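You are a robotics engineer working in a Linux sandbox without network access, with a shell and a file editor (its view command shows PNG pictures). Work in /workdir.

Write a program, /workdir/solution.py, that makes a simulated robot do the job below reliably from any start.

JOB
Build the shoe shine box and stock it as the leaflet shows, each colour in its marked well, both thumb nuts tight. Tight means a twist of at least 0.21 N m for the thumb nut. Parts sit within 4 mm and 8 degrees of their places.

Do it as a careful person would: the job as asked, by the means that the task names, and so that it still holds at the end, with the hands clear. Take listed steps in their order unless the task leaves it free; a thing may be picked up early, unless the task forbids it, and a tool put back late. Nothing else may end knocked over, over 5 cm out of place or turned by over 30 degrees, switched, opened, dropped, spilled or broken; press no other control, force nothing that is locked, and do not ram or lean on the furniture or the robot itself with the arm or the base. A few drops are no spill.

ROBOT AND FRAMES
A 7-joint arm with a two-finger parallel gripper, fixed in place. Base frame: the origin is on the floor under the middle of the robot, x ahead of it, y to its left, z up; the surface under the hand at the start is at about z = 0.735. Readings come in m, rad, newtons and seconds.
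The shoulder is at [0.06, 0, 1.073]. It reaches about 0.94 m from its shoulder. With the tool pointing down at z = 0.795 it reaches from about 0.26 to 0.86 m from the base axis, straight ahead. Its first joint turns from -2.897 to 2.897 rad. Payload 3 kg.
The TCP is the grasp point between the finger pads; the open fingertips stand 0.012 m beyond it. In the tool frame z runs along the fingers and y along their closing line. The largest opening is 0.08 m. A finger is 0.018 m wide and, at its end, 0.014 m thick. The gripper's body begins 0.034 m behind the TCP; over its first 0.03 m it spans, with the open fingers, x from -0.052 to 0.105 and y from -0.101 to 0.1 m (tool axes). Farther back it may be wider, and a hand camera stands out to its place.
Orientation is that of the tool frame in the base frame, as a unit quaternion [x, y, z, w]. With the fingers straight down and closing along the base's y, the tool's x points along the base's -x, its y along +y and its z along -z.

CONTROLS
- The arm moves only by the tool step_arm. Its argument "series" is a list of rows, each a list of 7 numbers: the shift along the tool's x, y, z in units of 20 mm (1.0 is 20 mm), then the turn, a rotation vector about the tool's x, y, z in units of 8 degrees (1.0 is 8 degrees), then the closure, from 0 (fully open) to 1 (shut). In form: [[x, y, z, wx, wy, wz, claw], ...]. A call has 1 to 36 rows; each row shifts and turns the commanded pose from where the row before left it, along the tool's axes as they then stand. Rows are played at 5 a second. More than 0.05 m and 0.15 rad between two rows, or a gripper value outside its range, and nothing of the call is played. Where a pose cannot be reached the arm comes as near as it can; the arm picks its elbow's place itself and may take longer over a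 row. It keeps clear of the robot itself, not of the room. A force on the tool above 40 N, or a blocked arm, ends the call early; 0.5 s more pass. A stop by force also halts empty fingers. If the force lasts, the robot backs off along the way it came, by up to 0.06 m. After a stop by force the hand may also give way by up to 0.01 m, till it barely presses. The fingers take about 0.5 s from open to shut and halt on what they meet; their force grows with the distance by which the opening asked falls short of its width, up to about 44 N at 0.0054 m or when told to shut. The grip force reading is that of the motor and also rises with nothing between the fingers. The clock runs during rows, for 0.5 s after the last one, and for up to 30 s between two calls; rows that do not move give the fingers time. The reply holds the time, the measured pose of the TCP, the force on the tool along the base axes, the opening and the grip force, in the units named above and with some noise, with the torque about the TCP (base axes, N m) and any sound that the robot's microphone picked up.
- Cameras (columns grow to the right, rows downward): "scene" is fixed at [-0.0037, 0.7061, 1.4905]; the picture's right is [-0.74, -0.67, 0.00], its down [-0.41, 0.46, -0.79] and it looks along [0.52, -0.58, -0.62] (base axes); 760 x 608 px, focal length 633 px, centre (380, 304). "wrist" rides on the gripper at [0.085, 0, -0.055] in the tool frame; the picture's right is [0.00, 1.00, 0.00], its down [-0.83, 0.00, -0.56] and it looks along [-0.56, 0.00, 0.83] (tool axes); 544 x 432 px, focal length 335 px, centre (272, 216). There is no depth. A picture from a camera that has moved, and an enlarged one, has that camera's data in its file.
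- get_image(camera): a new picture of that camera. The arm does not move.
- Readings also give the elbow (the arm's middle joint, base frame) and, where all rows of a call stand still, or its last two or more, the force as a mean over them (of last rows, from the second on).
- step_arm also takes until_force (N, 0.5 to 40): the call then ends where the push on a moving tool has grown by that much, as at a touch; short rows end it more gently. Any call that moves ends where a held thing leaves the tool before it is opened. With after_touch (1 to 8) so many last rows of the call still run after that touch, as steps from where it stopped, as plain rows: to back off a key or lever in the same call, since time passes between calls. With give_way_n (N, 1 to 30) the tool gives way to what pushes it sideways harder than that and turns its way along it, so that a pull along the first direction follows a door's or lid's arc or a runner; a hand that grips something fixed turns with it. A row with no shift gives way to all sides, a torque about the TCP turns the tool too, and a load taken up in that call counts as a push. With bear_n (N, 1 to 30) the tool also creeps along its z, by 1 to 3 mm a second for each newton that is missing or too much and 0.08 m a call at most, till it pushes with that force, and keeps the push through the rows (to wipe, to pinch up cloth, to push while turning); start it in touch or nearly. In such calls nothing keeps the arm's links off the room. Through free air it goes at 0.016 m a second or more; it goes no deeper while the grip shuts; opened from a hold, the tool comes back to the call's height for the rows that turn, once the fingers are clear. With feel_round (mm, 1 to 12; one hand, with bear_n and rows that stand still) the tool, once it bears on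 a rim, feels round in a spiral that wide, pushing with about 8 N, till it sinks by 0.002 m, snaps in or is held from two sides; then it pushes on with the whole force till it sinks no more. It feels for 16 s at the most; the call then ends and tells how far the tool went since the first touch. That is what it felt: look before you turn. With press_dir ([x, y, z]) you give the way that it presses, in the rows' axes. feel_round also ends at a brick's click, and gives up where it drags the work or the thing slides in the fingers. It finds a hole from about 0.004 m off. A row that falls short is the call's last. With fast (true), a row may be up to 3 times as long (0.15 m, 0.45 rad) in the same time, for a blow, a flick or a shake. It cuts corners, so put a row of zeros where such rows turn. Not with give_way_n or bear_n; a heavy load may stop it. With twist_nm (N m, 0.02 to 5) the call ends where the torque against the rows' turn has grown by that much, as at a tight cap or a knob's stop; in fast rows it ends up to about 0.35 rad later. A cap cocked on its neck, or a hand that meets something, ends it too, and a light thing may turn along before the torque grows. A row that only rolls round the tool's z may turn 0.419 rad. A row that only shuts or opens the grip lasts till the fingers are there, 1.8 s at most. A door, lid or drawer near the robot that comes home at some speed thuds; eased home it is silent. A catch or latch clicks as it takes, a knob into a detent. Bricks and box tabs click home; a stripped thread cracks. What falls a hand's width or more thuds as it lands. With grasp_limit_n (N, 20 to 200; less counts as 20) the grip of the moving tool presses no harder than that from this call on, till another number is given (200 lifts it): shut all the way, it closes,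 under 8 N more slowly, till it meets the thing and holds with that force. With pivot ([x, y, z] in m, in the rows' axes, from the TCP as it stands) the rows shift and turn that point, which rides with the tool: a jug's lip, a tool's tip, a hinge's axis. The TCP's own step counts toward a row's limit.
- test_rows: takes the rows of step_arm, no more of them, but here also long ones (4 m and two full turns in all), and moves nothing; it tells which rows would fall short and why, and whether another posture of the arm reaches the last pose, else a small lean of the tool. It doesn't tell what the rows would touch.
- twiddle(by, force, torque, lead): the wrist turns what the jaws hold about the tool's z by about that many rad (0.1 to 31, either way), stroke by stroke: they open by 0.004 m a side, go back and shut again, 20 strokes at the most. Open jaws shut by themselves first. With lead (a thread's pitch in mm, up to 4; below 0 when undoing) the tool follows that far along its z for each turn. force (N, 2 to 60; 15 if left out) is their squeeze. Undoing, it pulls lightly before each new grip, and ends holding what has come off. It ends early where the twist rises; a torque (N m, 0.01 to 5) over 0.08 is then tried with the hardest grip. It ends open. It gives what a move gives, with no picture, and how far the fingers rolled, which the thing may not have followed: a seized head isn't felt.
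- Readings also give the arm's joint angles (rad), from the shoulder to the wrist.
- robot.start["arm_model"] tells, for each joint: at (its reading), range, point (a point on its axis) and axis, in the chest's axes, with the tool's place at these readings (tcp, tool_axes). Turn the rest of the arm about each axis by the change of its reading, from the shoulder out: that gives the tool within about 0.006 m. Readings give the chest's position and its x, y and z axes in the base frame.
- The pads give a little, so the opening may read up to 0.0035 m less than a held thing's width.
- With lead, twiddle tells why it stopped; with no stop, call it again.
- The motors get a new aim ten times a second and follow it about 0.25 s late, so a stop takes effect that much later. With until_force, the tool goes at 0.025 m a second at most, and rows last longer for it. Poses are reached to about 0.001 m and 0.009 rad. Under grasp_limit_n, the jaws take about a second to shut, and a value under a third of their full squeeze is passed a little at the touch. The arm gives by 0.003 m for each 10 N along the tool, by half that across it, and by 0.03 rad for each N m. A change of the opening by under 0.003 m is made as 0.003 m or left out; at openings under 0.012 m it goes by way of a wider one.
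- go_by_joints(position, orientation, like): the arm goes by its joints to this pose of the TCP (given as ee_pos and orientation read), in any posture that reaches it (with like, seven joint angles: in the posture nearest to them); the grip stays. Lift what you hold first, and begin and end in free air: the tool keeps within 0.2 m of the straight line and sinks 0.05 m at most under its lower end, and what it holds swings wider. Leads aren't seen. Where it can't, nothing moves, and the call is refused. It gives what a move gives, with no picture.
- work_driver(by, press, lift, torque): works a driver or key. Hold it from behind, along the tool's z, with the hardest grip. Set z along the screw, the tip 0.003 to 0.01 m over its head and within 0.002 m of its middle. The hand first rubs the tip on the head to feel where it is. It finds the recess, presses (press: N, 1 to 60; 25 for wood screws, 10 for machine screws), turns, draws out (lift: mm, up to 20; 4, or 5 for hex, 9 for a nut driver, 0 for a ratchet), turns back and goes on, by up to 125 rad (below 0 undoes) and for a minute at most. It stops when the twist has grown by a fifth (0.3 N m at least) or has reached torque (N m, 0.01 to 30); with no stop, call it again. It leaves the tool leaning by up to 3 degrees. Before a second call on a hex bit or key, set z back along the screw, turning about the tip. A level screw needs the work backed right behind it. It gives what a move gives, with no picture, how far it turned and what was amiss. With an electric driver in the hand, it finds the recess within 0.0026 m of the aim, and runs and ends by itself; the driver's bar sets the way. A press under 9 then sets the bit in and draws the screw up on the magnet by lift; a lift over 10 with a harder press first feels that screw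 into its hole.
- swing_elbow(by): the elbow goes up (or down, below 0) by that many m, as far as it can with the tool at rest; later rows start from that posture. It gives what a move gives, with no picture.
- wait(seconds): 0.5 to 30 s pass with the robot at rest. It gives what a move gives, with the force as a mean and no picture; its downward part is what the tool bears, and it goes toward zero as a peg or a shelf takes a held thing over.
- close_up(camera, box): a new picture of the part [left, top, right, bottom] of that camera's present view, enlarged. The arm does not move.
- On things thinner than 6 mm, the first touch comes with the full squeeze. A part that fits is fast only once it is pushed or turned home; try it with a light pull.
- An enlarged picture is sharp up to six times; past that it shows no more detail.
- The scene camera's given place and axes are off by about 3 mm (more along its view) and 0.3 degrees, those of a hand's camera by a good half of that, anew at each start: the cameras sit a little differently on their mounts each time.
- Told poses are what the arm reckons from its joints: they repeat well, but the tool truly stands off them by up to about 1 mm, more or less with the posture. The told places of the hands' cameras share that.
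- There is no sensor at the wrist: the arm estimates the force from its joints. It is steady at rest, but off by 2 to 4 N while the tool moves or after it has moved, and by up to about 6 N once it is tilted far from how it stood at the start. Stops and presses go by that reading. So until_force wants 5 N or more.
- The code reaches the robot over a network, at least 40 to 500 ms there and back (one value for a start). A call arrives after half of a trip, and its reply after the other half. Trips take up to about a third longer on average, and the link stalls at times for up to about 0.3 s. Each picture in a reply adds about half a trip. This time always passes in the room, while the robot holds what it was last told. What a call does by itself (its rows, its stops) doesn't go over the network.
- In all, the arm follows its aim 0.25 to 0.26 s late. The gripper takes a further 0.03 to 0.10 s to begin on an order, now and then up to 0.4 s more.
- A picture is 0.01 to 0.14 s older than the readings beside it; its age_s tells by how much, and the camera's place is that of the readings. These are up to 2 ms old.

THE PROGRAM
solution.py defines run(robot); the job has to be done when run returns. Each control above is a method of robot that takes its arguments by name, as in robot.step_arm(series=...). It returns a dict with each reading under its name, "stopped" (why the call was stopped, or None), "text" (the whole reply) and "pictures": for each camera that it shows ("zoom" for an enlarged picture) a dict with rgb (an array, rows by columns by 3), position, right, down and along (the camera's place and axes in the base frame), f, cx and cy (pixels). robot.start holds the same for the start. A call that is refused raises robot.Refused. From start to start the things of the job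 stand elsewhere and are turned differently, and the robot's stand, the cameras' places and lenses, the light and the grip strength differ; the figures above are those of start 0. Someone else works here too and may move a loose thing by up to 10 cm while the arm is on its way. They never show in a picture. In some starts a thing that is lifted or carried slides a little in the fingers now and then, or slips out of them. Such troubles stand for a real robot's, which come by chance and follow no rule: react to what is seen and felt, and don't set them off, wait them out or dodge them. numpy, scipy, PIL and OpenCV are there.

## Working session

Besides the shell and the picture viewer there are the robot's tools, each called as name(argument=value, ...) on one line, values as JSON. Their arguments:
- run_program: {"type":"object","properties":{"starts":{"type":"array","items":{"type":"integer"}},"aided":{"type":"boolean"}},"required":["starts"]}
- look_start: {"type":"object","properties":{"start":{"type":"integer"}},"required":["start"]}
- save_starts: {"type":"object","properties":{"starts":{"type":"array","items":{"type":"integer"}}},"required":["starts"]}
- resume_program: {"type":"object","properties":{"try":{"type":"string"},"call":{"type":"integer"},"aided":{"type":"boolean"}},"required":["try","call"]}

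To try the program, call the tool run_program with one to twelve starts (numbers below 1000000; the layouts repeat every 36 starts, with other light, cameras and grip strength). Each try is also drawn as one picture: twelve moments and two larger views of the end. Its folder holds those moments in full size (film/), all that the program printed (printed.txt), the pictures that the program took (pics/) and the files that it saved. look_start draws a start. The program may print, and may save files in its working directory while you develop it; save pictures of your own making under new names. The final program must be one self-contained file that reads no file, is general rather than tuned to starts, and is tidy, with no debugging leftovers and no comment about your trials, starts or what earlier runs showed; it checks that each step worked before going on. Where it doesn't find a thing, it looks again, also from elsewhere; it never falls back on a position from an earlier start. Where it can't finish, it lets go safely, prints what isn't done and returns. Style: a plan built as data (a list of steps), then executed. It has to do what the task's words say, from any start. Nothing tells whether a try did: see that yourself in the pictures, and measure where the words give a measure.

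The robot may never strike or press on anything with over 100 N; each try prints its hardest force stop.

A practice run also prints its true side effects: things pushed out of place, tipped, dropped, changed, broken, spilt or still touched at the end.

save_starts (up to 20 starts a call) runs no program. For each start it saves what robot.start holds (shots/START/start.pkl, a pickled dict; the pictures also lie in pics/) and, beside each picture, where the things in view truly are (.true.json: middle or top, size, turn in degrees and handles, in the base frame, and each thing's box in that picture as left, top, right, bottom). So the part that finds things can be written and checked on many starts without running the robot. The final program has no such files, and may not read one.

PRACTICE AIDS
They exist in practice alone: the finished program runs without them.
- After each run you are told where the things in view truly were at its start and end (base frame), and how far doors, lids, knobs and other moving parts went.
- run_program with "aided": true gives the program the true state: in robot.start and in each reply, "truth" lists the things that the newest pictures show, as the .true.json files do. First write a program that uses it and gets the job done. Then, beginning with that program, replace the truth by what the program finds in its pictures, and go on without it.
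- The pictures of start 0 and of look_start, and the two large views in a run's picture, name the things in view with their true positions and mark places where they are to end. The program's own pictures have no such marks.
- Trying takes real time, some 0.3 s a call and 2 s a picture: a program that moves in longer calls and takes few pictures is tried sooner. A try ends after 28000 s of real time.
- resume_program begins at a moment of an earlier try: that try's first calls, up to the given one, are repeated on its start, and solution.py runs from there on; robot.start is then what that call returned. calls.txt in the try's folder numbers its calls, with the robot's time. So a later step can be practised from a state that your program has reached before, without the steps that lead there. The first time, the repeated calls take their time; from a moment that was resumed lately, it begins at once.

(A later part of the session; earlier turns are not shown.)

View /workdir/runs/073_start212/film.png

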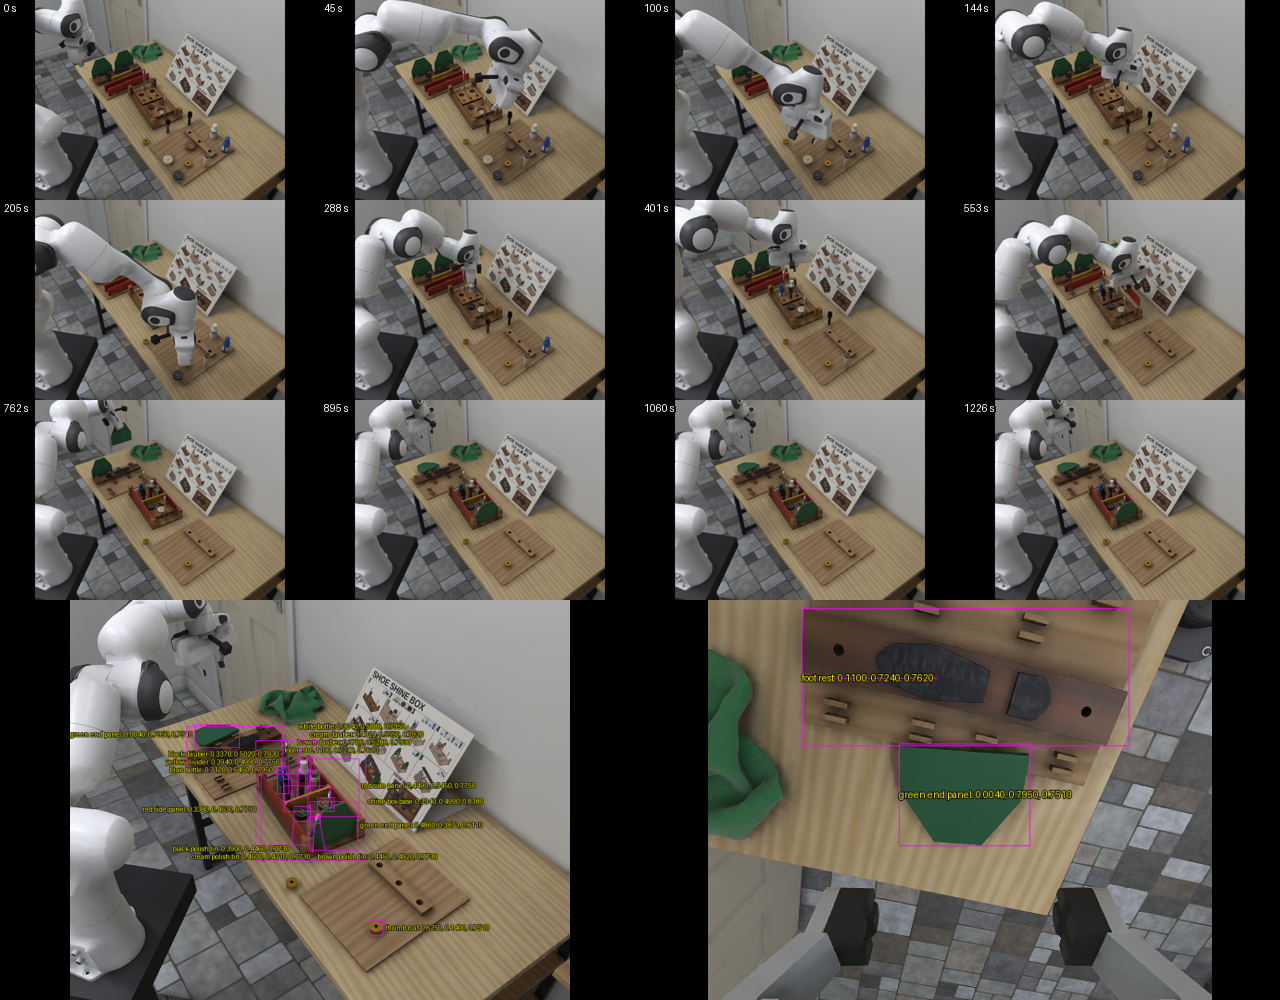

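```bash
cd /workdir && ls -lt /tmp/*.py dev/ | head -90; grep -n "END\b\|END =" src/*.py | head; sed -n 60,175p src/f_things.py
```

```text
-rw-r--r-- 1 agent agent    386 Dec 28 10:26 /tmp/s5.py
-rw-r--r-- 1 agent agent   1211 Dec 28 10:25 /tmp/s4.py
-rw-r--r-- 1 agent agent   1176 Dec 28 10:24 /tmp/s3.py
-rw-r--r-- 1 agent agent    410 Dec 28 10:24 /tmp/s2.py
-rw-r--r-- 1 agent agent    562 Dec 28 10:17 /tmp/x10.py
-rw-r--r-- 1 agent agent   1663 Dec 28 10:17 /tmp/e2.py
-rw-r--r-- 1 agent agent    833 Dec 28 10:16 /tmp/s1.py
-rw-r--r-- 1 agent agent    717 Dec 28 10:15 /tmp/lq.py
-rw-r--r-- 1 agent agent   1509 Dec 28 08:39 /tmp/e1.py
-rw-r--r-- 1 agent agent    555 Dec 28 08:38 /tmp/c2.py
-rw-r--r-- 1 agent agent    219 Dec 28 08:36 /tmp/c1.py
-rw-r--r-- 1 agent agent   1701 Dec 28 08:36 /tmp/b2.py
-rw-r--r-- 1 agent agent    965 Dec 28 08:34 /tmp/b1.py
-rw-r--r-- 1 agent agent    621 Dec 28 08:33 /tmp/f8.py
-rw-r--r-- 1 agent agent   1418 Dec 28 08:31 /tmp/f7.py
-rw-r--r-- 1 agent agent    292 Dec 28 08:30 /tmp/f6.py
-rw-r--r-- 1 agent agent    485 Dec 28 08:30 /tmp/f5.py
-rw-r--r-- 1 agent agent    359 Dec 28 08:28 /tmp/f4.py
-rw-r--r-- 1 agent agent   1348 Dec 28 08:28 /tmp/g1.py
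-rw-r--r-- 1 agent agent    808 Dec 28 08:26 /tmp/f3.py
-rw-r--r-- 1 agent agent    728 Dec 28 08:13 /tmp/f2.py
-rw-r--r-- 1 agent agent   1612 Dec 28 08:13 /tmp/f1.py
-rw-r--r-- 1 agent agent 123712 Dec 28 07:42 /tmp/final_a.py
-rw-r--r-- 1 agent agent    529 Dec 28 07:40 /tmp/fl.py
-rw-r--r-- 1 agent agent    264 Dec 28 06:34 /tmp/x9.py
-rw-r--r-- 1 agent agent   1197 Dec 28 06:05 /tmp/x8a.py
-rw-r--r-- 1 agent agent   1137 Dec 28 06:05 /tmp/x8.py
-rw-r--r-- 1 agent agent    735 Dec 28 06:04 /tmp/w3.py
-rw-r--r-- 1 agent agent    840 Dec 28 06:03 /tmp/w1.py
-rw-r--r-- 1 agent agent   1802 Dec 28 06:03 /tmp/w2.py
-rw-r--r-- 1 agent agent   1765 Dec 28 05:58 /tmp/x7a.py
-rw-r--r-- 1 agent agent   1695 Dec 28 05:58 /tmp/x7.py
-rw-r--r-- 1 agent agent   2087 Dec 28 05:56 /tmp/x6b.py
-rw-r--r-- 1 agent agent   2011 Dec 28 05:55 /tmp/x6a.py
-rw-r--r-- 1 agent agent   1984 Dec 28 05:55 /tmp/x6.py
-rw-r--r-- 1 agent agent   1192 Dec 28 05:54 /tmp/x5.py
-rw-r--r-- 1 agent agent   1833 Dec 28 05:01 /tmp/x3a.py
-rw-r--r-- 1 agent agent    579 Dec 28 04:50 /tmp/q2.py
-rw-r--r-- 1 agent agent   1083 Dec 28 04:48 /tmp/x4.py
-rw-r--r-- 1 agent agent   1793 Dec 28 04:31 /tmp/x3.py
-rw-r--r-- 1 agent agent    658 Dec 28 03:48 /tmp/x2.py
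-rw-r--r-- 1 agent agent   1273 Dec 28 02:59 /tmp/x1.py
-rw-r--r-- 1 agent agent   1328 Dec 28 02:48 /tmp/d9.py
-rw-r--r-- 1 agent agent    646 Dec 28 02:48 /tmp/e.py
-rw-r--r-- 1 agent agent    544 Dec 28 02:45 /tmp/q1.py
-rw-r--r-- 1 agent agent    543 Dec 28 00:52 /tmp/n6.py
-rw-r--r-- 1 agent agent   1687 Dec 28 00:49 /tmp/n5.py
-rw-r--r-- 1 agent agent   1420 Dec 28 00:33 /tmp/m2.py
-rw-r--r-- 1 agent agent   1043 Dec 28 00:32 /tmp/n4.py
-rw-r--r-- 1 agent agent   1004 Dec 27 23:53 /tmp/n3.py
-rw-r--r-- 1 agent agent   1524 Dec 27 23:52 /tmp/n2.py
-rw-r--r-- 1 agent agent    399 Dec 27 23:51 /tmp/n1.py
-rw-r--r-- 1 agent agent   1058 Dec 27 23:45 /tmp/m6.py
-rw-r--r-- 1 agent agent    980 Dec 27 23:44 /tmp/m5.py
-rw-r--r-- 1 agent agent   1132 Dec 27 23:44 /tmp/m4.py
-rw-r--r-- 1 agent agent    698 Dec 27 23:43 /tmp/m3.py
-rw-r--r-- 1 agent agent   1741 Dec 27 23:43 /tmp/m1.py
-rw-r--r-- 1 agent agent   1627 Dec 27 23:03 /tmp/l2.py
-rw-r--r-- 1 agent agent   1305 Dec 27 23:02 /tmp/l1.py
-rw-r--r-- 1 agent agent    880 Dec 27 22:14 /tmp/d8.py
-rw-r--r-- 1 agent agent   1496 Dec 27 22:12 /tmp/d7.py
-rw-r--r-- 1 agent agent    883 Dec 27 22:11 /tmp/d6.py
-rw-r--r-- 1 agent agent    816 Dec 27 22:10 /tmp/d5.py
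-rw-r--r-- 1 agent agent   1024 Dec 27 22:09 /tmp/d3.py
-rw-r--r-- 1 agent agent    483 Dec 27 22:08 /tmp/d4.py
-rw-r--r-- 1 agent agent    381 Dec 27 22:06 /tmp/d2.py
-rw-r--r-- 1 agent agent    704 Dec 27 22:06 /tmp/d1.py
-rw-r--r-- 1 agent agent   2336 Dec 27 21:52 /tmp/x_drop.py
-rw-r--r-- 1 agent agent   1172 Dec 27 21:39 /tmp/t1.py
-rw-r--r-- 1 agent agent   2913 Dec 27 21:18 /tmp/x_ins.py
-rw-r--r-- 1 agent agent   1822 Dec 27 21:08 /tmp/rk.py
-rw-r--r-- 1 agent agent    714 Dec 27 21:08 /tmp/ro.py
-rw-r--r-- 1 agent agent    897 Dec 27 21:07 /tmp/gap.py
-rw-r--r-- 1 agent agent    543 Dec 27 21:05 /tmp/lay.py
-rw-r--r-- 1 agent agent   1086 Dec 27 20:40 /tmp/tp.py
-rw-r--r-- 1 agent agent  16953 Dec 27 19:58 /tmp/ed2.py
-rw-r--r-- 1 agent agent  10198 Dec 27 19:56 /tmp/ed1.py
-rw-r--r-- 1 agent agent    479 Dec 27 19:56 /tmp/sub.py
-rw-r--r-- 1 agent agent    613 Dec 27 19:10 /tmp/t.py
-rw-r--r-- 1 agent agent   1229 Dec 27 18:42 /tmp/x.py
-rw-r--r-- 1 agent agent    669 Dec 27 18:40 /tmp/s.py

dev/:
total 144
-rw-r--r-- 1 agent agent 11094 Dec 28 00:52 harness.py
-rw-r--r-- 1 agent agent   215 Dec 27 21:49 tr.sh
-rw-r--r-- 1 agent agent   313 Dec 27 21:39 build.sh
-rw-r--r-- 1 agent agent  3150 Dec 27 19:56 lib.py
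-rw-r--r-- 1 agent agent  1308 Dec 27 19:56 tload.py
-rw-r--r-- 1 agent agent   759 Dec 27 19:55 qstat.py
src/b_shapes.py:148:END = Shape(blocks=[np.concatenate([box((-68.5, 68.5), (-4, 4), (0, 56)), box((-30, 30), (-4, 4), (125,))])])
src/b_shapes.py:155:SLOTS = [(SIDE, 0, -103, 110), (SIDE, 0, -148, 110), (DIVIDER, 0, -60, 50), (END, 79, 58, 45), (END, -79, 58, 45)]
src/f_things.py:61:ODD_FEET = {SIDE: rim([(-139, 26, 90)]), DIVIDER: rim([(-70, 26, 90)]), END: rim([(0, 125, 0), (-52.5, 84.5, 61)])}
src/f_things.py:90:        return self.shape in (SIDE, DIVIDER, END)
src/f_things.py:158:ENDS = Kind("end panel", END, panel_looks(END), 0.5,
src/g_plan.py:305:    length, slope = carry(inverse(frame), END.corners)[:, 2].max(), np.arcsin(-(T @ frame)[2, 2])
src/g_plan.py:325:    costs += stances(chain, tracks[:, 0], OPEN, solids + [(END, T)], 0.19, 65 * DEG)
               (0, 0, 180), (18, 0, 180), (36, 0, 180)])
ODD_FEET = {SIDE: rim([(-139, 26, 90)]), DIVIDER: rim([(-70, 26, 90)]), END: rim([(0, 125, 0), (-52.5, 84.5, 61)])}


def rim_grips(frames):
    """Grips on a panel's faces from all round its rim."""
    holds = frames[:, None, None] @ pose(8 * MM * Z) @ spin(np.array([0, 15, -15, 30, -30]) * DEG, Y)[:, None] @ spin(around(2))
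    return Grips(8 * MM, 8 * MM, holds.reshape(-1, 4, 4), np.full(len(frames) * 10, 4))


@dataclass(eq=False)
class Kind:
    """A kind of part. A fit of it counts from the quality sure on.

    Its seat takes it from entry above its place on; it may be let go as much as a drop too high.
    The spare grips serve only to lay it better. If it is round, it comes to lie on its side when let go at one of the lying tilts.
    """
    name: str
    shape: Shape
    looks: list
    sure: float
    grips: list
    entry: float
    drops: tuple = (0,)
    spins: int = 1
    spare_grips: tuple = ()
    lying: tuple = (90,)

    @property
    def panel(self):
        return self.shape in (SIDE, DIVIDER, END)

    @property
    def plate(self):
        """The painted part of a panel."""
        return SIDE_PLATE if self.shape is SIDE else self.shape

    @property
    def round(self):
        return len(self.shape.profile) > 0

    @property
    def twins(self):
        """The turns that leave it as it was."""
        spins = spin(around(self.spins))
        return np.concatenate([spins, spins @ pose(self.shape.high * Z) @ spin(np.pi, Y)]) if self.shape in (SIDE, DIVIDER) else spins

    def upright(self, T):
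        """Of the poses that are the same as T, one that stands on its foot as far as any does."""
        same = T @ self.twins
        return same[np.round(same[:, 2, 2], 3).argmax()]

    def lookalikes(self, T):
        """The pose, and the turned one that has nearly the same outline."""
        middle = pose(self.shape.middle)
        turned = {SIDE: spin(np.pi), REST: spin(np.pi), **dict.fromkeys((TIN, NUT), middle @ spin(np.pi, X) @ inverse(middle))}
        return [T, T @ turned[self.shape]] if self.shape in turned else [T]

    def neighbours(self, T):
        """The poses that a fit at T may have been taken for."""
        ways, middle = level(around(6)), pose(self.shape.middle)
        poses = list(shifted(T, np.concatenate([9 * ways, np.outer((-14, -7, 0, 7, 14), Z)]) * MM))
        if self.panel:
            foot = pose(np.append(place(T, self.shape.middle)[:2], carry(T, self.shape.corners)[:, 2].min()))
            poses += list(foot @ spin(np.array([3, -3, 6, -6, 9, -9]) * DEG, unit(np.cross(Z, T[:3, 1]))) @ inverse(foot) @ T)
            shifts = np.concatenate([np.outer(np.arange(-32, 33, 8), X), np.outer((-7, 7), Y)])
        else:
            poses += list(T @ middle @ pose(R=turn(15 * DEG * ways)) @ inverse(middle))
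            shifts = np.outer((-5, 0, 5), Z)
        return poses + [V for U in self.lookalikes(T) for V in U @ pose(shifts * MM)]

    def leeway(self, millimetres, degrees):
        return [millimetres] * 3 + [degrees, degrees, 0 if self.round else degrees]


ALL_TILTS = np.array([0, *np.outer([10, 20, 30, 40, 50, 60, 75, 90, 105, 120, 135, 155, 180], (1, -1)).ravel()])
SOME_TILTS = ALL_TILTS[:7]
OVERTURNING_TILTS = np.array([*np.outer([127, 135, 145, 160], (1, -1)).ravel(), 180])

TINS = Kind("tin", TIN, disc_looks(LID, TIN, "steel"), 0.55, [grips(44, [(0, 14), (0, 10.5)], ALL_TILTS, (5, 8, 10))],
            7.7 * MM, (0, 3 * MM), 24, [grips(44, [(0, 6)], OVERTURNING_TILTS, (6, 9))], (90, 105))
BOTTLES = Kind("bottle", BOTTLE, stick_looks(BOTTLE, BOTTLE), 0.42,
               [grips(21, [(0, 83)], ALL_TILTS, (3, 7)), grips(30, [(0, 50), (0, 35), (0, 18)], ALL_TILTS[7:], (2, 7), cost=0.5)],
               16 * MM, (0,), 24)
DAUBERS = Kind("dauber", DAUBER, stick_looks(BRUSH, DAUBER), 0.36,
               [grips(24, [(0, 65)], ALL_TILTS, (3, 6, 8)), grips(14, [(0, 40), (0, 25), (0, 12)], ALL_TILTS[9:], (3, 7), cost=2, span=24)],
               16 * MM, (0,), 24)
NUTS = Kind("thumb nut", NUT, disc_looks(NUT, NUT, None), 0.52, [grips(29, [(0, 10.5)], ALL_TILTS, (5, 7, 9))],
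            8 * MM, (0,), 24, [grips(29, [(0, 7), (0, 5)], OVERTURNING_TILTS, (7, 9))], (90, 105))
SIDES = Kind("side panel", SIDE, panel_looks(SIDE), 0.5,
             [grips(8, [(x, z) for z in (36, 43) for x in (24, -24, 34, -34, 46, -46)], SOME_TILTS, (3, 6), (0, 1))],
             54 * MM, (0, 4 * MM), 1,
             (edge_grips((0, 35, -35, 70, -70, 100, -100)),
              grips(8, [(x, 36) for x in (75, -75, 118, -118)], ALL_TILTS[:11], (4,), (0, 1), cost=-1)))
DIVIDERS = Kind("divider", DIVIDER, panel_looks(DIVIDER), 0.5,
                [grips(8, [(x, z) for z in (40, 46) for x in (0, 21, -21)], SOME_TILTS, (3, 7))],
                52 * MM, (0, 4 * MM, 8 * MM, 12 * MM), 2,
                (edge_grips((0, 25, -25, 50, -50)), grips(8, [(50, 36), (-50, 36)], ALL_TILTS[:11], (4,), cost=1)))
ENDS = Kind("end panel", END, panel_looks(END), 0.5,
            [grips(8, [(x, z) for z in (110, 117) for x in (0, 18, -18, 24, -24)], SOME_TILTS, (3, 6))],
            54 * MM, (0, 4 * MM), 2, (rim_grips(END_RIM[:len(END_RIM) // 2]),))
RESTS = Kind("foot rest", REST, [Look(SOLE, tipped([0], 72), (0.5, 0.3, 1)), Look(SOLE, tipped([-60, -30, 30, 60], 36), (3, 1, 1))], 0.48,
             [grips(54, [(x, 6) for x in (0, 20, -20, 45, -45)], SOME_TILTS, (6, 8), (0, 1))], 28 * MM)


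@dataclass(eq=False)
class Thing:
    """One part. Once lost it has no pose and is sought near where it was; once in its seat it has the step that put it there.

    If it has been in the hand's way, it keeps off that way (poses, spheres) when it is set aside.
    """
    kind: Kind
    paint: str
    pose: np.ndarray = None
    near: np.ndarray = None
    step: object = None
```

```bash
cd /workdir && cat src/b_shapes.py | sed -n 95,175p; cat dev/harness.py; cat dev/lib.py
```

```text
        for planes, (low, high) in zip(self.planes, self.bounds):
            close = near[((points[near] > low - within) & (points[near] < high + within)).all(1)]
            distance[close] = np.minimum(distance[close], (points[close] @ planes[:, :3].T + planes[:, 3]).max(1))
        return distance

    def hides(self, eye, points, margin=-0.3 * MM):
        """Which points the shape, grown by margin, hides from the eye."""
        hidden = np.zeros(len(points), bool)
        for planes in self.planes:
            slope = (points - eye) @ planes[:, :3].T
            crossing = (margin - planes[:, :3] @ eye - planes[:, 3]) / np.where(slope == 0, 1e-12, slope)
            enters, leaves = np.where(slope < 0, crossing, 0).max(1), np.where(slope < 0, 1, crossing).min(1)
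            hidden |= np.maximum(enters, 0) < np.minimum(leaves, 1)
        return hidden

    def edges(self, eye):
        """Points on the edges that the eye sees, the edges' directions, and which are printed lines."""
        lines = [self.lines]
        for (r0, z0), (r1, z1) in zip(self.profile, self.profile[1:]):
            cosine = (r0 + (r1 - r0) * (eye[2] - z0) / (z1 - z0)) / np.hypot(*eye[:2]) if z1 > z0 else 1
            for side in (1, -1) if abs(cosine) < 1 else ():
                out = level(heading(eye) + side * np.arccos(cosine))
                a, b = r0 * out + z0 * Z, r1 * out + z1 * Z
                lines.append([(*point, *unit(b - a), 0) for point in self._line(a, b)])
        lines = np.concatenate(lines)
        lines = lines[~self.hides(eye, lines[:, :3], -0.15 * MM)]
        return lines[:, :3], lines[:, 3:6], lines[:, 6] > 0


TIN_WELLS = [(88, 0), (38, 36), (38, -36)]
BOTTLE_WELLS = [(-88, 34), (-88, -34)]
DAUBER_WELLS = [(-38, 0), (-38, 42), (-38, -42)]
STUDS = [(-122, 0), (122, 0)]
POST = [((133.4, 140.45), (63.3, 70.35)), ((133.4, 157), (79.8, 87)), ((149.85, 157), (63.3, 87)), ((140.45, 152), (70.2, 82))]

BASE = Shape(
    blocks=[box((-160, 160), (-90, 90), (0, 13)), box((-112, -14), (-62, 62), (13, 30)), box((9, 115), (-63, 63), (13, 35.7)),
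            *[piece for xs, ys in POST for piece in mirrored(box(xs, ys, (13, 67.8)))]],
    circles=[*[(22.85, 35.7, *well) for well in TIN_WELLS], *[(15.7, 30, *well) for well in BOTTLE_WELLS],
             *[(7.63, 30, *well) for well in DAUBER_WELLS], *[(4, 30.3, x + 26, y) for x, y in BOTTLE_WELLS],
             *[(4, 30.3, x + 16, y) for x, y in DAUBER_WELLS]],
    plain=[*[piece for stud in STUDS for piece in lathe([(5, 13), (5, 167)], *stud)],
           *mirrored(box((140.8, 156.6), (70.6, 86.6), (13, 68.2)))], spacing=6)
TIN = Shape(profile=[(21.9, 1.2), (22, 10.9), (21.9, 20.4)], printed=[(17.8, 21)], plain=lathe([(20.5, 0), (20.5, 21)]), spacing=3.5)
LID = Shape(profile=[(22, 10.9), (21.8, 20.7)], spacing=4)
BOTTLE = Shape(profile=[(15, 2), (15, 62), (8.8, 70.5), (10.4, 74), (10.4, 91.5)], plain=lathe([(13, 0), (14, 2)]), spacing=3.5)
DAUBER = Shape(profile=[(6.9, 1.5), (6.9, 50), (12, 57.8), (12, 72.4), (9.8, 72.4), (10.5, 87.5)], plain=lathe([(5.5, 0), (6, 2)]),
               spacing=3.5)
BRUSH = Shape(profile=[(12, 60), (12, 72.4), (10.5, 87.5)], spacing=4)
NUT = Shape(profile=[(9, 0), (9, 4.9), (14.7, 4.9), (14.7, 16)], circles=[(4.3, 16), (4.3, 0)], spacing=3)
SIDE = Shape(blocks=[box((-139, 139), (-4, 4), (0, 52)), *mirrored(box((4.7, 11.4), (4, 10), (0, 52)), ys=[1])])
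SIDE_PLATE = Shape(blocks=[box((-139, 139), (-4, 4), (0, 52))])
DIVIDER = Shape(blocks=[box((-70, 70), (-4, 4), (0, 52))])
END = Shape(blocks=[np.concatenate([box((-68.5, 68.5), (-4, 4), (0, 56)), box((-30, 30), (-4, 4), (125,))])])
SOLE_PLATES = [slab([(-82.3, 4), (-78.5, 12), (-71, 20), (-44.7, 20)], (12, 17.3)),
               slab([(-20, 15), (35, 24.3), (72, 17), (81, 10), (86, 3)], (12, 17))]
SOLE = Shape(blocks=[np.concatenate(SOLE_PLATES)])
REST = Shape(blocks=[box((-155, 155), (-27, 27), (0, 12)), *SOLE_PLATES], circles=[(4.85, 12, *stud) for stud in STUDS], spacing=3.5)

# The rack's frame is that of the foot rest in it. A slot is its panel, its middle and how far from that its two pairs of jaws stand.
SLOTS = [(SIDE, 0, -103, 110), (SIDE, 0, -148, 110), (DIVIDER, 0, -60, 50), (END, 79, 58, 45), (END, -79, 58, 45)]
RACK = Shape(blocks=[box((-160, 160), (-170, 80), (-18, -10))], spacing=8,
             plain=[jaw + (x, y, 0) for _, x, y, out in SLOTS for jaw in mirrored(box((out - 11.5, out + 11.5), (5, 10.5), (-10, 4)))])
TRAY = Shape(blocks=[box((-125, 125), (-160, 160), (0, 8)), box((-95, 95), (28, 62), (8, 24.5))],
             circles=[(8, 24.5, x, 45) for x in (-70, 0, 70)], spacing=8)
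LEAFLET = Shape(blocks=[np.concatenate([box((-210, 210), (0, 1), (4,)), box((-210, 210), (147, 148), (260,))])],
                plain=[np.concatenate([box((-210, 210), (2, 175), (0,)), box((-210, 210), (149,), (258,))])], spacing=25)
LEAFLET_FOOT = Shape(blocks=[np.concatenate([box((-210, 210), (0, 1), (4,)), box((-210, 210), (55, 56), (100,))])], spacing=10)

FINGER = Shape(plain=[box((-9, 9), (0, 14), (-7, 12)),
                      np.concatenate([box((-9, 9), (1, 15), (-7,)), box((-10.5, 10.5), (2, 27), (-25, -34))])], spacing=5)
PALM = Shape(plain=[np.concatenate([box((-19, 19), (-101, 101), (-34,)), box((-26, 26), (-102, 102), (-60, -112)),
                                    box((-31.6, 31.6), (-40, 40), (-100, -112))]),
                    box((-53, -29), (-16, 16), (-83, -46))], spacing=11)
CAMERA = Shape(plain=[box((73, 108), (-13, 13), (-83, -49)),
                      np.concatenate([box((25, 35), (-5, 5), (-99, -89)), box((75, 85), (-5, 5), (-77, -67))])], spacing=11)

import pickle, io, time, traceback, builtins
np.set_printoptions(precision=2, suppress=True, linewidth=170)
_log = None
def log(*a, **k):
    global _log
    if _log is None: _log = open('log.txt', 'w', buffering=1)
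    builtins.print(*a, **k, file=_log)
def print(*a):
    log('!! #%d' % Proxy.me.n, *[str(x)[:260] for x in a])
def say(*a):
    log(*a); builtins.print(*a)
class Proxy:
    def __init__(s, robot, n): s.r, s.n, s.Refused, s.start, s.known, s.inhand, s.scene, s.step = robot, n, robot.Refused, robot.start, [], None, None, 0; Proxy.me = s
    def watch(s, r):
        sc = s.scene
        if 'ee_pos' in r: s.T = pose(r['ee_pos'], Rotation.from_quat(r['orientation']).as_matrix())
        truth = [dict(dict(tilt=0, yaw=0), **t) for t in r.get('truth') or []]
        if not truth or not hasattr(s, 'T'): return
        for name in {t['name'] for t in truth}:
            new = [t for t in truth if t['name'] == name]; old = [t for t in s.known if t['name'] == name]
            while len(old) < (2 if name in ('thumb nut', 'red side panel', 'green end panel') else 1):
                old.append(dict(name=name, centre=None)); s.known.append(old[-1])
            C = np.array([[0.06 if o['centre'] is None else np.linalg.norm(np.subtract(t['centre'], o['centre'])) for o in old] for t in new])
            for i, j in zip(*linear_sum_assignment(np.sqrt(C))):
                t, o = new[i], old[j]
                mine = sc and sc.held and sc.held.kind.name.split()[-1] in name and np.linalg.norm(place(s.T @ sc.in_hand, sc.held.kind.shape.middle) - t['centre']) < 0.04
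                if mine:
                    c = place(inverse(s.T), t['centre']) / MM
                    if s.inhand is None or np.linalg.norm(c - s.inhand) > 1.8:
                        log('   T #%d held %s in tool %s, believed %s tilt %s' % (s.n, name, c.round(1), (place(sc.in_hand, sc.held.kind.shape.middle) / MM).round(1), t['tilt'])); s.inhand = c
                elif o['centre'] is not None and (C[i, j] > 0.004 or abs(t['tilt'] - o['tilt']) > 6):
                    log('   T #%d %s moved %s -> %s tilt %s -> %s yaw %s -> %s (tcp %s)' % (s.n, name, o['centre'], t['centre'], o['tilt'], t['tilt'], o['yaw'], t['yaw'], s.T[:3, 3].round(2)))
                elif o['centre'] is not None: continue
                o.update(t)
        if not (sc and sc.held): s.inhand = None
    def __getattr__(s, name):
        def f(**k):
            s.n += 1
            if s.n > CAP: log('!! CAP'); raise SystemExit
            r = getattr(s.r, name)(**k)
            s.last = r
            extra = [l[:110] for l in r['text'].split('\n') if l.split(':')[0] not in ('time_s','ee_pos','orientation','ft_force','mean force','moment','finger_gap','grip_force','joint angles','elbow','chest position','chest axes', "joints allow a turn about the tool's z of", 'strokes')]
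            if extra and 'ft_force' in r: log('   #%d %s: %s' % (s.n, name, ' / '.join(extra)), r['ft_force'], r['moment'])
            s.watch(r)
            return r
        return f
for _i, _s in enumerate(PLAN): globals()['STEP%d' % _i] = _s
del _s
def _globals(): return {id(v): k for k, v in globals().items() if isinstance(v, (type, Shape, Kind, Step)) and (not isinstance(v, type) or v.__module__ == __name__)}
def save(obj, name):
    G = _globals()
    class P(pickle.Pickler):
        def persistent_id(s, o): return 'robot' if isinstance(o, Proxy) else G.get(id(o))
    with open(name, 'wb') as f: P(f).dump(obj)
def restore(name, robot):
    class U(pickle.Unpickler):
        def persistent_load(s, k): return robot if k == 'robot' else globals()[k]
    return U(open(name, 'rb')).load()
def show(D): return '[%s | %s]' % (' '.join('%.1f' % v for v in D[:3, 3] / MM), ' '.join('%.2f' % v for v in turn_vector(D[:3, :3]) / DEG))
def wrap(cls, name, after, first=None):
    old = getattr(cls, name)
    def new(self, *a, **k):
        before = (self.fixtures.get(BASE), self.in_hand) if cls is Scene else None
        if first: first(self, *a, **k)
        r = old(self, *a, **k)
        if after: after(self, before, r, *a, **k)
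        return r
    setattr(cls, name, new)
def N(): return Proxy.me.n
def overlay(scene, view, items, tag):
    im = view.rgb.copy()
    for shape, T, bl in items:
        p = carry(T, shape.edges(place(inverse(T), view.eye))[0]); p = p[view.shows(p, bl)]
        for u in view.project(p): cv2.circle(im, (int(u[0] * 16), int(u[1] * 16)), 10, (0, 255, 0), -1, cv2.LINE_AA, 4)
    cv2.imwrite('v%04d_%s.jpg' % (view.n, tag), im[..., ::-1], [cv2.IMWRITE_JPEG_QUALITY, 85])
def _pic(s, b, v, *a):
    v.n = N()
    meta = View.__new__(View); meta.__dict__.update(v.__dict__); meta.rgb = None; meta.blurs = {}
    save((meta, s.fixtures, s.things, s.held, s.in_hand, Proxy.me.last.get('truth')), 'p%04d.pkl' % v.n)
wrap(Scene, 'picture', _pic)
def _refit(s, b, f, thing, views, *a, **k):
    log('   #%d refit %s q%.2f n%d %s tilt %.0f' % (N(), thing, f.quality, f.count, show(inverse(thing.pose) @ f.pose), angle_between(f.pose[:3, 2], Z) / DEG))
    for v in views[-2:]: overlay(s, v, [(thing.kind.shape, f.pose, s.blockers(thing))], 'r')
wrap(Scene, 'refit', _refit)
wrap(Scene, 'refit_base', lambda s, b, f, views: log('   #%d base %s q%.2f %s' % (N(), f, fit(BASE, s.base, views, [0] * 6, s.blockers(BASE), (1.2,)).quality, show(inverse(b[0]) @ s.base))))
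def _load(s, b, f, views, *a, **k):
    log('   #%d load q%.2f n%d %s' % (N(), f.quality, f.count, show(inverse(b[1]) @ s.in_hand)))
    overlay(s, views[0], [(s.held.kind.shape, f.pose, []), (BASE, s.base, s.blockers(BASE))], 'l')
wrap(Scene, 'refit_load', _load)
def listing(s): return '; '.join('%s %s' % (t, None if t.pose is None else '%s t%.0f' % ((place(inverse(s.base), t.centre) / MM).round().astype(int), angle_between(t.pose[:3, 2], Z) / DEG)) for t in s.things if not t.step)
wrap(Scene, 'explore', lambda s, *a: log('explored: cpu %.0f' % time.process_time(), 'fixtures', len(s.fixtures), 'mount', show(inverse(s.told_lens) @ s.lens), list(s.marks.values()), '\n   ', listing(s)))
_identify = identify
def identify(survey, wanted, *a):
    _identify(survey, wanted, *a)
    log('   #%d identify' % N(), ['%s %s' % (t, None if t.pose is None else '%s t%.0f' % (t.centre, angle_between(t.pose[:3, 2], Z) / DEG)) for t in wanted] if len(wanted) < 4 else '')
def _locate(s, b, f, thing, views):
    log('   #%d locate %s q%.2f n%d %s tilt %.0f' % (N(), thing, f.quality, f.count, show(inverse(thing.pose) @ f.pose), angle_between(f.pose[:3, 2], Z) / DEG))
    for v in views[-2:]: overlay(s, v, [(thing.kind.shape, f.pose, s.blockers(thing))], 'r')
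wrap(Scene, 'locate', _locate)
wrap(Scene, 'lose', None, lambda s, t, near: log('!! #%d lost %s near %s' % (N(), t, near)))
wrap(Worker, 'settle', lambda s, b, r, goal, *a: log('   #%d settled %s' % (N(), show(inverse(goal) @ s.arm.tool))))
wrap(Worker, 'stir', lambda s, b, r, *a: log('   #%d stirred %s force %s' % (N(), show(inverse(s.scene.base) @ s.scene.load), s.arm.force)))
wrap(Worker, 'take', lambda s, *a: log('   #%d gap %.1f' % (N(), s.arm.gap / MM)),
     lambda s, t, move, *a: log('!  #%d take %s cost %.1f gap %.0f hold %s tool z %s' % (N(), t, move.cost, move.gap / MM, show(move.hold @ spin(np.pi, Y)), move.tool[:3, 2])))
wrap(Worker, 'release', None, lambda s: log('   #%d release at %s force %s' % (N(), show(inverse(s.scene.base) @ s.scene.load), s.arm.force)))
wrap(Worker, 'set_aside', None, lambda s, t, *a: log('!! #%d set aside %s' % (N(), t)))
wrap(Worker, 'push', None, lambda s, t, p: log('!! #%d push %s gap %.0f n %d move %s' % (N(), t, p.gap / MM, len(p.track), show(inverse(s.scene.base) @ p.end @ inverse(t.pose) @ s.scene.base))))
wrap(Worker, 'lift', lambda s, *a: log('   #%d lifted gap %.1f' % (N(), s.arm.gap / MM)), lambda s, *a: log('   #%d shut gap %.1f force %s' % (N(), s.arm.gap / MM, s.arm.force)))
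wrap(Worker, 'make_room', None, lambda s, t, *a: (save(s, 's%04d.pkl' % N()), log('!! #%d make room %s' % (N(), t))))
wrap(Worker, 'set_down', None, lambda s, *a: log('!! #%d set down %s' % (N(), s.scene.held)))
wrap(Worker, 'advance', None, lambda s, t, *a: (save(s, 'a%04d.pkl' % N()), log('   #%d advance %s at %s cpu %.0f' % (N(), t, show(inverse(s.scene.base) @ t.pose), time.process_time()))))
wrap(Worker, 'withstands', lambda s, b, r: log('   #%d withstands %s gap %.1f' % (N(), r, s.arm.gap / MM)))
wrap(Worker, 'straddle', lambda s, b, r, nut, *a: log('   #%d nut at %s' % (N(), show(inverse(s.scene.base) @ nut.pose))))
_travel = Scene.travel
def travel(s, q):
    P = Proxy.me
    if s.held and P.step in DROP:
        DROP.remove(P.step); arm = s.arm
        rng = np.random.default_rng(int(abs(arm.q[0]) * 1e5))
        stops = [arm.q, *route(arm.chain, arm.q, q, s.spheres(), s.solids(), s.floor)]
        way = arm.chain.forward(np.concatenate([np.linspace(a, b, 6)[1:] for a, b in zip(stops, stops[1:])]))[0]
        way = [T for a, b in zip([arm.aim, *way], way) for T in steps_between(a, b, 0.035)]
        k = rng.integers(0, len(way)); way = (way + [way[-1]] * 4)[:k + 5]
        arm.follow(way[:max(0, k - 6)]); rows = []
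        for i in range(max(0, k - 6), len(way)):
            step = inverse(arm.aim) @ way[i]; arm.aim = way[i]
            rows.append([*(step[:3, 3] / 0.02).tolist(), *(turn_vector(step[:3, :3]) / (8 * DEG)).tolist(), 1.0 if i < k else max(0, 1 - (s.grips.width + 0.008) / OPEN)])
        arm.call('step_arm', series=rows); arm.grip(0, rows=3)
        log('!! #%d FORCED DROP of %s at %s' % (N(), s.held, (place(inverse(s.base), way[k][:3, 3]) / MM).round()))
    _travel(s, q)
Scene.travel = travel
def _attempt(s, step):
    if PLAN.index(step) >= LAST: raise SystemExit
    save(s, 's%04d.pkl' % N())
    if Proxy.me.start.get('truth') is not None and PLAN.index(step): s.arm.robot.get_image(camera='scene')
    Proxy.me.step = PLAN.index(step)
    log('STEP %d %s %s call %d cpu %.0f' % (PLAN.index(step), s.scene.marks.get(step, ''), step.name, N(), time.process_time()))
wrap(Worker, 'attempt', None, _attempt)
def run(robot):
    robot = Proxy(robot, 0)
    if RESUME:
        global FIRST, LAST, SKIP
        options = []
        for spec in RESUME.split():
            run_, start_, n_, *rest = spec.split(':'); path = '/workdir/runs/%s_start%s/s%04d.pkl' % (run_, start_, int(n_))
            w = restore(path, robot); options.append((np.abs(w.arm.q - robot.start['joint angles']).max(), int(n_), rest, w))
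        off, robot.n, rest, worker = min(options, key=lambda o: o[0]); log('resumed', off)
        if rest: FIRST, LAST = map(int, rest[:2])
    else:
        worker = Worker(Scene(Arm(robot), [Thing(k, p) for k, ps in STOCK.items() for p in ps]))
    robot.scene = worker.scene
    plan = [s for i, s in enumerate(PLAN) if i == 0 or (i >= FIRST and i not in SKIP)]
    try: worker.carry_out(plan)
    except SystemExit: pass
    except Exception: log(traceback.format_exc()); builtins.print('CRASH')
    save(worker, 's%04d.pkl' % N())
    say('left', [PLAN.index(s) for s in worker.undone(plan) if PLAN.index(s) < LAST], 'calls', N(), 'cpu %.0f' % time.process_time())
import sys,pickle,glob,time,os
sys.path.insert(0,'/workdir/dev')
from viz import *
for _f in sorted(glob.glob('/workdir/src/[a-y]_*.py')): exec(compile(open(_f).read(),_f,'exec'))
np.set_printoptions(precision=3,suppress=True,linewidth=170)
def logs():
    return {int(f.split('start')[1].split('/')[0]):f for f in sorted(glob.glob('/workdir/runs/01[0-3]*/log.pkl'))}
def load(k):
    L=pickle.load(open(logs()[k],'rb')); V=[]
    for p in L:
        v=View(p,p['T'],p['gap'],inverse(p['T'])@camera_pose(p)); v.tag=p['tag']; V.append(v)
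    truth=[]
    for p in L:
        for t in p['truth'] or []:
            if not any(t['name']==u['name'] and np.allclose(t['centre'],u['centre'],atol=.004) for u in truth): truth.append(t)
    return V,truth
def draw(view,things,blockers=(),scale=1):
    im=cv2.resize(view.rgb,None,fx=scale,fy=scale,interpolation=cv2.INTER_CUBIC)
    for shape,T in things:
        p=carry(T,shape.edges(place(inverse(T),view.eye))[0]); p=p[view.shows(p,blockers)]
        for u in (view.project(p)+.5)*scale-.5: cv2.circle(im,(int(u[0]*16),int(u[1]*16)),12,(0,255,0),-1,cv2.LINE_AA,4)
    return im
def ortho_img(view,T,xs,ys,z=0):
    P=np.stack(np.broadcast_arrays(xs[None,:],ys[:,None],z),-1)
    px=view.project(carry(T,P.reshape(-1,3)).reshape(P.shape))
    return sample(view.rgb,px)*view.frames(px)[...,None].astype(np.uint8)
def calibrated(k):
    V,truth=load(k)
    b=[t for t in truth if t['name']=='shine box base'][0]
    B=flat(*b['centre'][:2],b['yaw']*DEG)
    C=[v for v in V if v.tag[-1]!='z']
    f,m=calibrate(B,C,[])
    for v in V:
        if v not in C: v.pose=v.pose@m
    return V,truth,f,m
def crop(v,c,things=(),r=0.055,n=200):
    u=v.project(c); h=r*v.f/np.linalg.norm(c-v.eye); s=n/(2*h)
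    im=cv2.warpAffine(v.rgb,np.array([[s,0,n/2-s*u[0]],[0,s,n/2-s*u[1]]]),(n,n),flags=cv2.INTER_CUBIC)
    for S,T in things:
        p=carry(T,S.edges(place(inverse(T),v.eye))[0])
        for w in (v.project(p)-u)*s+n/2: cv2.circle(im,(int(w[0]*16),int(w[1]*16)),8,(0,255,0),-1,cv2.LINE_AA,4)
    return im
for _i, _s in enumerate(PLAN): globals()['STEP%d' % _i] = _s
def state(path):
    class U(pickle.Unpickler):
        def persistent_load(s,k): return None if k=='robot' else globals()[k]
    return U(open(path,'rb')).load()
def show(D): return '[%s | %s]' % (' '.join('%.1f' % v for v in D[:3, 3] / MM), ' '.join('%.2f' % v for v in turn_vector(D[:3, :3]) / DEG))
def rundir(r): return glob.glob('/workdir/runs/'+r.replace('_','_start'))[0]
def pic(r,n):
    d=rundir(r); v,fx,things,held,in_hand,truth=state(f'{d}/p{n:04d}.pkl')
    fs=sorted((f for f in glob.glob(f'{d}/pics/*.png') if 'scene' not in f and '/000_' not in f),key=lambda f:int(os.path.basename(f).split('_')[0]))
    ps=pics(r); v.rgb=cv2.imread(fs[len(fs)-len(ps)+ps.index(n)])[...,::-1].copy(); v.blurs={}
    v.fx,v.things,v.held,v.in_hand,v.truth=fx,things,held,in_hand,truth
    return v
def pics(r): return sorted(int(f[-8:-4]) for f in glob.glob(rundir(r)+'/p*.pkl'))
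def worker(r,n):
    ns=[int(f[-8:-4]) for f in glob.glob(rundir(r)+'/s*.pkl')]; n=max(m for m in ns if m<=n)
    return state(f'{rundir(r)}/s{n:04d}.pkl')
```

```bash
cd /tmp && for f in x5.py x6.py x6b.py x7.py x8.py x3.py x4.py; do echo "#### $f"; cat $f; done
```

```text
#### x5.py
def truth_of(arm, name):
    tr = arm.robot.get_image(camera='scene').get('truth') or []
    return [(x['centre'], x.get('tilt'), x.get('yaw'), (place(inverse(arm.tool), x['centre']) / MM).round(1).tolist()) for x in tr if name in x['name'] and np.linalg.norm(np.subtract(x['centre'], arm.tool[:3, 3])) < 0.3]
def _flat(s, step):
    sc, arm = s.scene, s.arm
    t = sc.held
    spots = sc.fixtures[TRAY] @ pose(np.array([0, -70, 8 + 12]) * MM) @ spin(np.array([0.5, 1.5]) * np.pi) @ pose(0.05 * Y) @ spin(35 * DEG, X)
    spots = (spots[:, None] @ spin(around(2))).reshape(-1, 4, 4)
    tools = spots @ inverse(sc.in_hand)
    c = stances(arm.chain, tools, 0.03, sc.solids(), 0.1, 60 * DEG)
    tool = tools[c.argmin()]
    sc.rise(); s.approach(tool, sc.spheres()); arm.move(tool, rest=2)
    arm.claw = 0.0; sc.held = None; sc.lose(t, place(spots[c.argmin()], END.middle)); t.guesses = []
    arm.follow([arm.aim] * 3 + [arm.aim @ pose(-0.02 * k * Z) for k in range(1, 5)]); arm.pause(1.5); sc.rise(); arm.pause()
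    say('STAGED', c.min(), truth_of(arm, 'green'))
    sc.inspect(t)
    say(show(t.pose))
    raise SystemExit
Worker.put = _flat
Worker.undone = lambda self, plan: [STEP13]
#### x6.py
def truth_of(arm, name):
    tr = arm.robot.get_image(camera='scene').get('truth') or []
    tr = [x for x in tr if name in x['name'] and np.linalg.norm(np.subtract(x['centre'], arm.tool[:3, 3])) < 0.3] or [x for x in arm.robot.get_image(camera='wrist').get('truth') or [] if name in x['name']]
    return [(x['centre'][2], x.get('tilt'), (place(inverse(arm.tool), x['centre']) / MM).round(1).tolist()) for x in tr][:1]
def _taper(s, step):
    sc, arm = s.scene, s.arm
    t = [t for t in sc.things if t.kind is ENDS and abs(t.pose[2, 2]) < 0.5][0]
    for lean, zs in TESTS:
        sc.inspect(t)
        T = t.pose @ spin(np.pi * (t.pose[2, 1] < 0))   # +y up
        face = T @ pose(zs * MM * Z) @ spin(-np.pi / 2, X)  # z up, y = -panel z
        tools = []
        for flip in (1, -1):
            a = flip * lean * DEG
            h = 12 * np.cos(a) + 9 * abs(np.sin(a)) - 2.8
            tools.append(face @ spin(flip * np.pi / 2) @ pose(h * MM * Z, tool_axes(0.0, a)))
        tools = np.array(tools)
        c = stances(arm.chain, tools, OPEN, sc.solids(), 0.1)
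        if not np.isfinite(c.min()): say(lean, 'no', c, clearance(tools, hand_points(OPEN), sc.solids())); continue
        tool = tools[c.argmin()]
        arm.grip(OPEN); s.approach(tool, hand_points(OPEN))
        arm.move(shifted(tool, 0.03 * Z), rest=2); arm.move(tool, stride=0.004, rest=1, until_force=9)
        say('lean', lean, 'z', tool[:3, 2], 'before', truth_of(arm, 'green'))
        arm.grip(0, rows=3); say(' gap %.1f' % (arm.gap / MM), truth_of(arm, 'green'))
        for h in (0.02, 0.05, 0.06):
            st = arm.move(shifted(arm.aim, h * Z), stride=0.005); arm.pause(1); say(' up gap %.1f' % (arm.gap / MM), truth_of(arm, 'green'))
            if arm.gap < 0.05: break
        else:
            arm.move(shifted(tool, 0.002 * Z), stride=0.005, until_force=8)
        arm.grip(OPEN, rows=3); sc.rise()
    raise SystemExit
STEP13.action = _taper
Worker.undone = lambda self, plan: [STEP13]
#### x6b.py
TESTS=[(0,123.5)]
def truth_of(arm, name):
    tr = arm.robot.get_image(camera='scene').get('truth') or []
    tr = [x for x in tr if name in x['name'] and np.linalg.norm(np.subtract(x['centre'], arm.tool[:3, 3])) < 0.3] or [x for x in arm.robot.get_image(camera='wrist').get('truth') or [] if name in x['name']]
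    return [(x['centre'][2], x.get('tilt'), (place(inverse(arm.tool), x['centre']) / MM).round(1).tolist()) for x in tr][:1]
def _taper(s, step):
    sc, arm = s.scene, s.arm
    t = [t for t in sc.things if t.kind is ENDS and abs(t.pose[2, 2]) < 0.5][0]
    for lean, zs in TESTS:
        sc.inspect(t)
        T = t.pose @ spin(np.pi * (t.pose[2, 1] < 0))   # +y up
        face = T @ pose(zs * MM * Z) @ spin(-np.pi / 2, X)  # z up, y = -panel z
        tools = []
        for flip in (1, -1):
            a = flip * lean * DEG
            h = 12 * np.cos(a) + 9 * abs(np.sin(a)) - 2.8
            tools.append(face @ spin(flip * np.pi / 2) @ pose(h * MM * Z, tool_axes(0.0, a)))
        tools = np.array(tools)
        c = stances(arm.chain, tools, OPEN, sc.solids(), 0.1)
        if not np.isfinite(c.min()): say(lean, 'no', c, clearance(tools, hand_points(OPEN), sc.solids())); continue
        tool = tools[c.argmin()]
        arm.grip(OPEN); s.approach(tool, hand_points(OPEN))
        arm.move(shifted(tool, 0.03 * Z), rest=2); arm.move(tool, stride=0.004, rest=1, until_force=9)
        say('lean', lean, 'z', tool[:3, 2], 'before', truth_of(arm, 'green'))
        for g in (76.5, 73, 69.5, 66):
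            arm.grip(g * MM, rows=2); say(' asked', g, 'gap %.1f' % (arm.gap / MM), arm.reply['grip_force'], truth_of(arm, 'green'))
        for h in (0.02, 0.05, 0.06):
            st = arm.move(shifted(arm.aim, h * Z), stride=0.005); arm.pause(1); say(' up gap %.1f' % (arm.gap / MM), truth_of(arm, 'green'))
            if arm.gap < 0.05: break
        else:
            arm.move(shifted(tool, 0.002 * Z), stride=0.005, until_force=8)
        arm.grip(OPEN, rows=3); sc.rise()
    raise SystemExit
STEP13.action = _taper
Worker.undone = lambda self, plan: [STEP13]
#### x7.py
def truth_of(arm, name):
    tr = arm.robot.get_image(camera='wrist').get('truth') or []
    tr = sorted([x for x in tr if name in x['name']], key=lambda x: np.linalg.norm(np.subtract(x['centre'], arm.tool[:3, 3])))
    return [(x['centre'], x.get('tilt'), x.get('yaw'), (place(inverse(arm.tool), x['centre']) / MM).round(1).tolist()) for x in tr][:1]
def _drag(s, step):
    sc, arm = s.scene, s.arm
    for kind, name, lean, press in TESTS:
        t = [t for t in sc.things if t.kind is kind and (kind is not ENDS or abs(t.pose[2, 2]) < 0.5) and t.step is None][0]
        sc.inspect(t)
        top = carry(t.pose, kind.shape.corners)[:, 2].max()
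        a = lean * DEG
        tools = pose(np.append(t.centre[:2], top + (12 * np.cos(a) + 9 * np.sin(a) + 3) * MM), tool_axes(around(8), a))
        c = stances(arm.chain, tools, 0, sc.solids(), 0.1)
        tool = tools[c.argmin()]
        arm.grip(0); s.approach(tool, hand_points(0))
        arm.move(shifted(tool, 0.01 * Z), rest=2); st = arm.move(shifted(tool, -0.008 * Z), stride=MM, rest=1, until_force=6)
        say(name, 'lean', lean, 'touch', bool(st), (arm.tool[2, 3] - tool[2, 3]) / MM, arm.force, truth_of(arm, name))
        arm.move(shifted(arm.aim, -press * MM * Z), rest=2)
        say(' pressed', arm.force)
        way = -unit((t.centre - arm.chain.shoulder) * (1, 1, 0))
        for k in (1, -1):
            st = arm.move(shifted(arm.aim, k * 0.02 * way), stride=0.002, rest=2)
            say(' moved', st, arm.force, truth_of(arm, name))
        arm.move(shifted(arm.aim, 0.02 * Z), stride=0.004, rest=1); sc.rise(); arm.grip(0.06)
    raise SystemExit
STEP13.action = _drag
Worker.undone = lambda self, plan: [STEP13]
#### x8.py
ATTEMPTS = 30
_put = Worker.put
_count = [0]
def _drop(s, step):
    sc, arm = s.scene, s.arm
    if _count[0] >= len(SPOTS): return _put(s, step)
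    x, y, z = SPOTS[_count[0]]; _count[0] += 1
    t = sc.held
    for dz in (0, 10, 20, 30, 45):
        goals = sc.base @ pose(np.array([x, y, z + dz]) * MM) @ spin(around(24))
        tools = goals @ inverse(sc.in_hand)
        c = stances(arm.chain, tools, sc.grips.span + 0.005, sc.solids(), 0.15)
        if np.isfinite(c.min()): break
    tool = tools[c.argmin()]
    sc.rise(); s.approach(tool, sc.spheres()); arm.move(tool, rest=2)
    sc.held = None; sc.lose(t, goals[0, :3, 3]); t.guesses = []
    arm.grip(sc.grips.span + 0.005, rows=3); arm.follow([shifted(arm.aim, 0.02 * k * Z) for k in range(1, 7)]); arm.pause(1.0)
    tr = arm.robot.get_image(camera='wrist').get('truth') or []
    log('!! #%d STAGED DROP %d' % (N(), _count[0]), dz, [((place(inverse(sc.base), x['centre']) / MM).round().tolist(), x.get('tilt')) for x in tr if np.linalg.norm(x['centre'] - goals[0, :3, 3]) < 0.08 and t.kind.name.split()[-1] in x['name']])
    raise Trouble('dropped')
Worker.put = _drop
#### x3.py
ATTEMPTS = 40
_put = Worker.put
_count = [0]
def _drop(s, step):
    sc, arm = s.scene, s.arm
    if _count[0] >= TRIALS: raise SystemExit
    rng = np.random.default_rng(SEED + _count[0]); _count[0] += 1; _fails[0] = 0
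    t = sc.held
    side = rng.choice(SIDES_)
    slot = sc.fixtures[RACK] @ pose(np.array([79 * rng.choice([-1, 1]), 58, -10]) * MM)
    others = [o for o in sc.standing() if o.kind is ENDS and np.linalg.norm(o.pose[:3, 3] - slot[:3, 3]) < 0.06]
    if others: slot = sc.fixtures[RACK] @ pose(place(inverse(sc.fixtures[RACK]), slot[:3, 3]) * (-1, 1, 1))
    goal = slot @ pose(np.array([rng.uniform(-15, 15), rng.uniform(-12, 12) + OFF, rng.uniform(45, 80)]) * MM) @ spin(rng.uniform(-20, 20) * DEG) @ spin(side * rng.uniform(12, 25) * DEG, X)
    tools = goal @ spin(around(2)) @ inverse(sc.in_hand)
    tool = tools[arm.chain.postures(tools)[1].argmax()]
    sc.rise(); s.approach(tool, sc.spheres()); arm.move(tool, rest=2)
    arm.claw = 0.0; sc.held = None; sc.lose(t, place(goal, END.middle)); t.guesses = []
    arm.follow([arm.aim] * 3 + [shifted(arm.aim, 0.02 * k * Z) for k in range(1, 5)]); arm.pause(1.5)
    tr = arm.robot.get_image(camera='wrist').get('truth') or []
    log('!! #%d STAGED DROP %d' % (N(), _count[0]), [((place(inverse(sc.fixtures[RACK]), x['centre']) / MM).round().tolist(), x.get('tilt')) for x in tr if 'green' in x['name']])
    s.wanted = t
    raise Trouble('dropped')
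Worker.put = _drop
_fails = [0]
def _again(s, step):
    _fails[0] += 1
    if _fails[0] > 4: raise SystemExit
    t = getattr(s, 'wanted', None)
    if t is None: return Worker.fit_in(s, step)
    if s.scene.held: s.set_down()
    s.fetch(t, step)
    log('!! #%d RECOVERED' % N())
    s.put(step)
STEP13.action = _again
Worker.undone = lambda self, plan: [STEP13]
#### x4.py
def _test(s, step):
    sc, arm = s.scene, s.arm
    t = [t for t in sc.things if t.kind is ENDS and t.pose[2, 2] < 0.5][0]
    p = plan_scoop(arm.chain, ENDS, t.pose, sc.resting_goals(t), sc.solids(t)); track = p.track
    def note(tag):
        v = sc.picture(); overlay(sc, v, [(END, t.pose, [])], 'r')
        x = min((x for x in Proxy.me.last['truth'] if 'green' in x['name']), key=lambda x: np.linalg.norm(x['centre'] - t.centre))
        log('!  #%d %s centre %s tilt %s tool %s force %s' % (N(), tag, (place(inverse(t.pose), x['centre']) / MM).round(1), x.get('tilt'), show(inverse(t.pose) @ arm.tool), arm.force))
    arm.grip(OPEN); s.approach(track[0], hand_points(OPEN)); note('above')
    arm.move(shifted(track[0], 0.035 * way_up(track[0])), rest=2); note('near')
    arm.move(track[0], stride=0.004, rest=1, until_force=9); note('start')
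    for a, b in zip(track[:4], track[1:]):
        for T in (between(a, b, 0.5), b):
            arm.move(T, stride=0.003, rest=1); note('on')
    raise SystemExit
STEP13.action = _test
Worker.undone = lambda self, plan: [STEP13]
```

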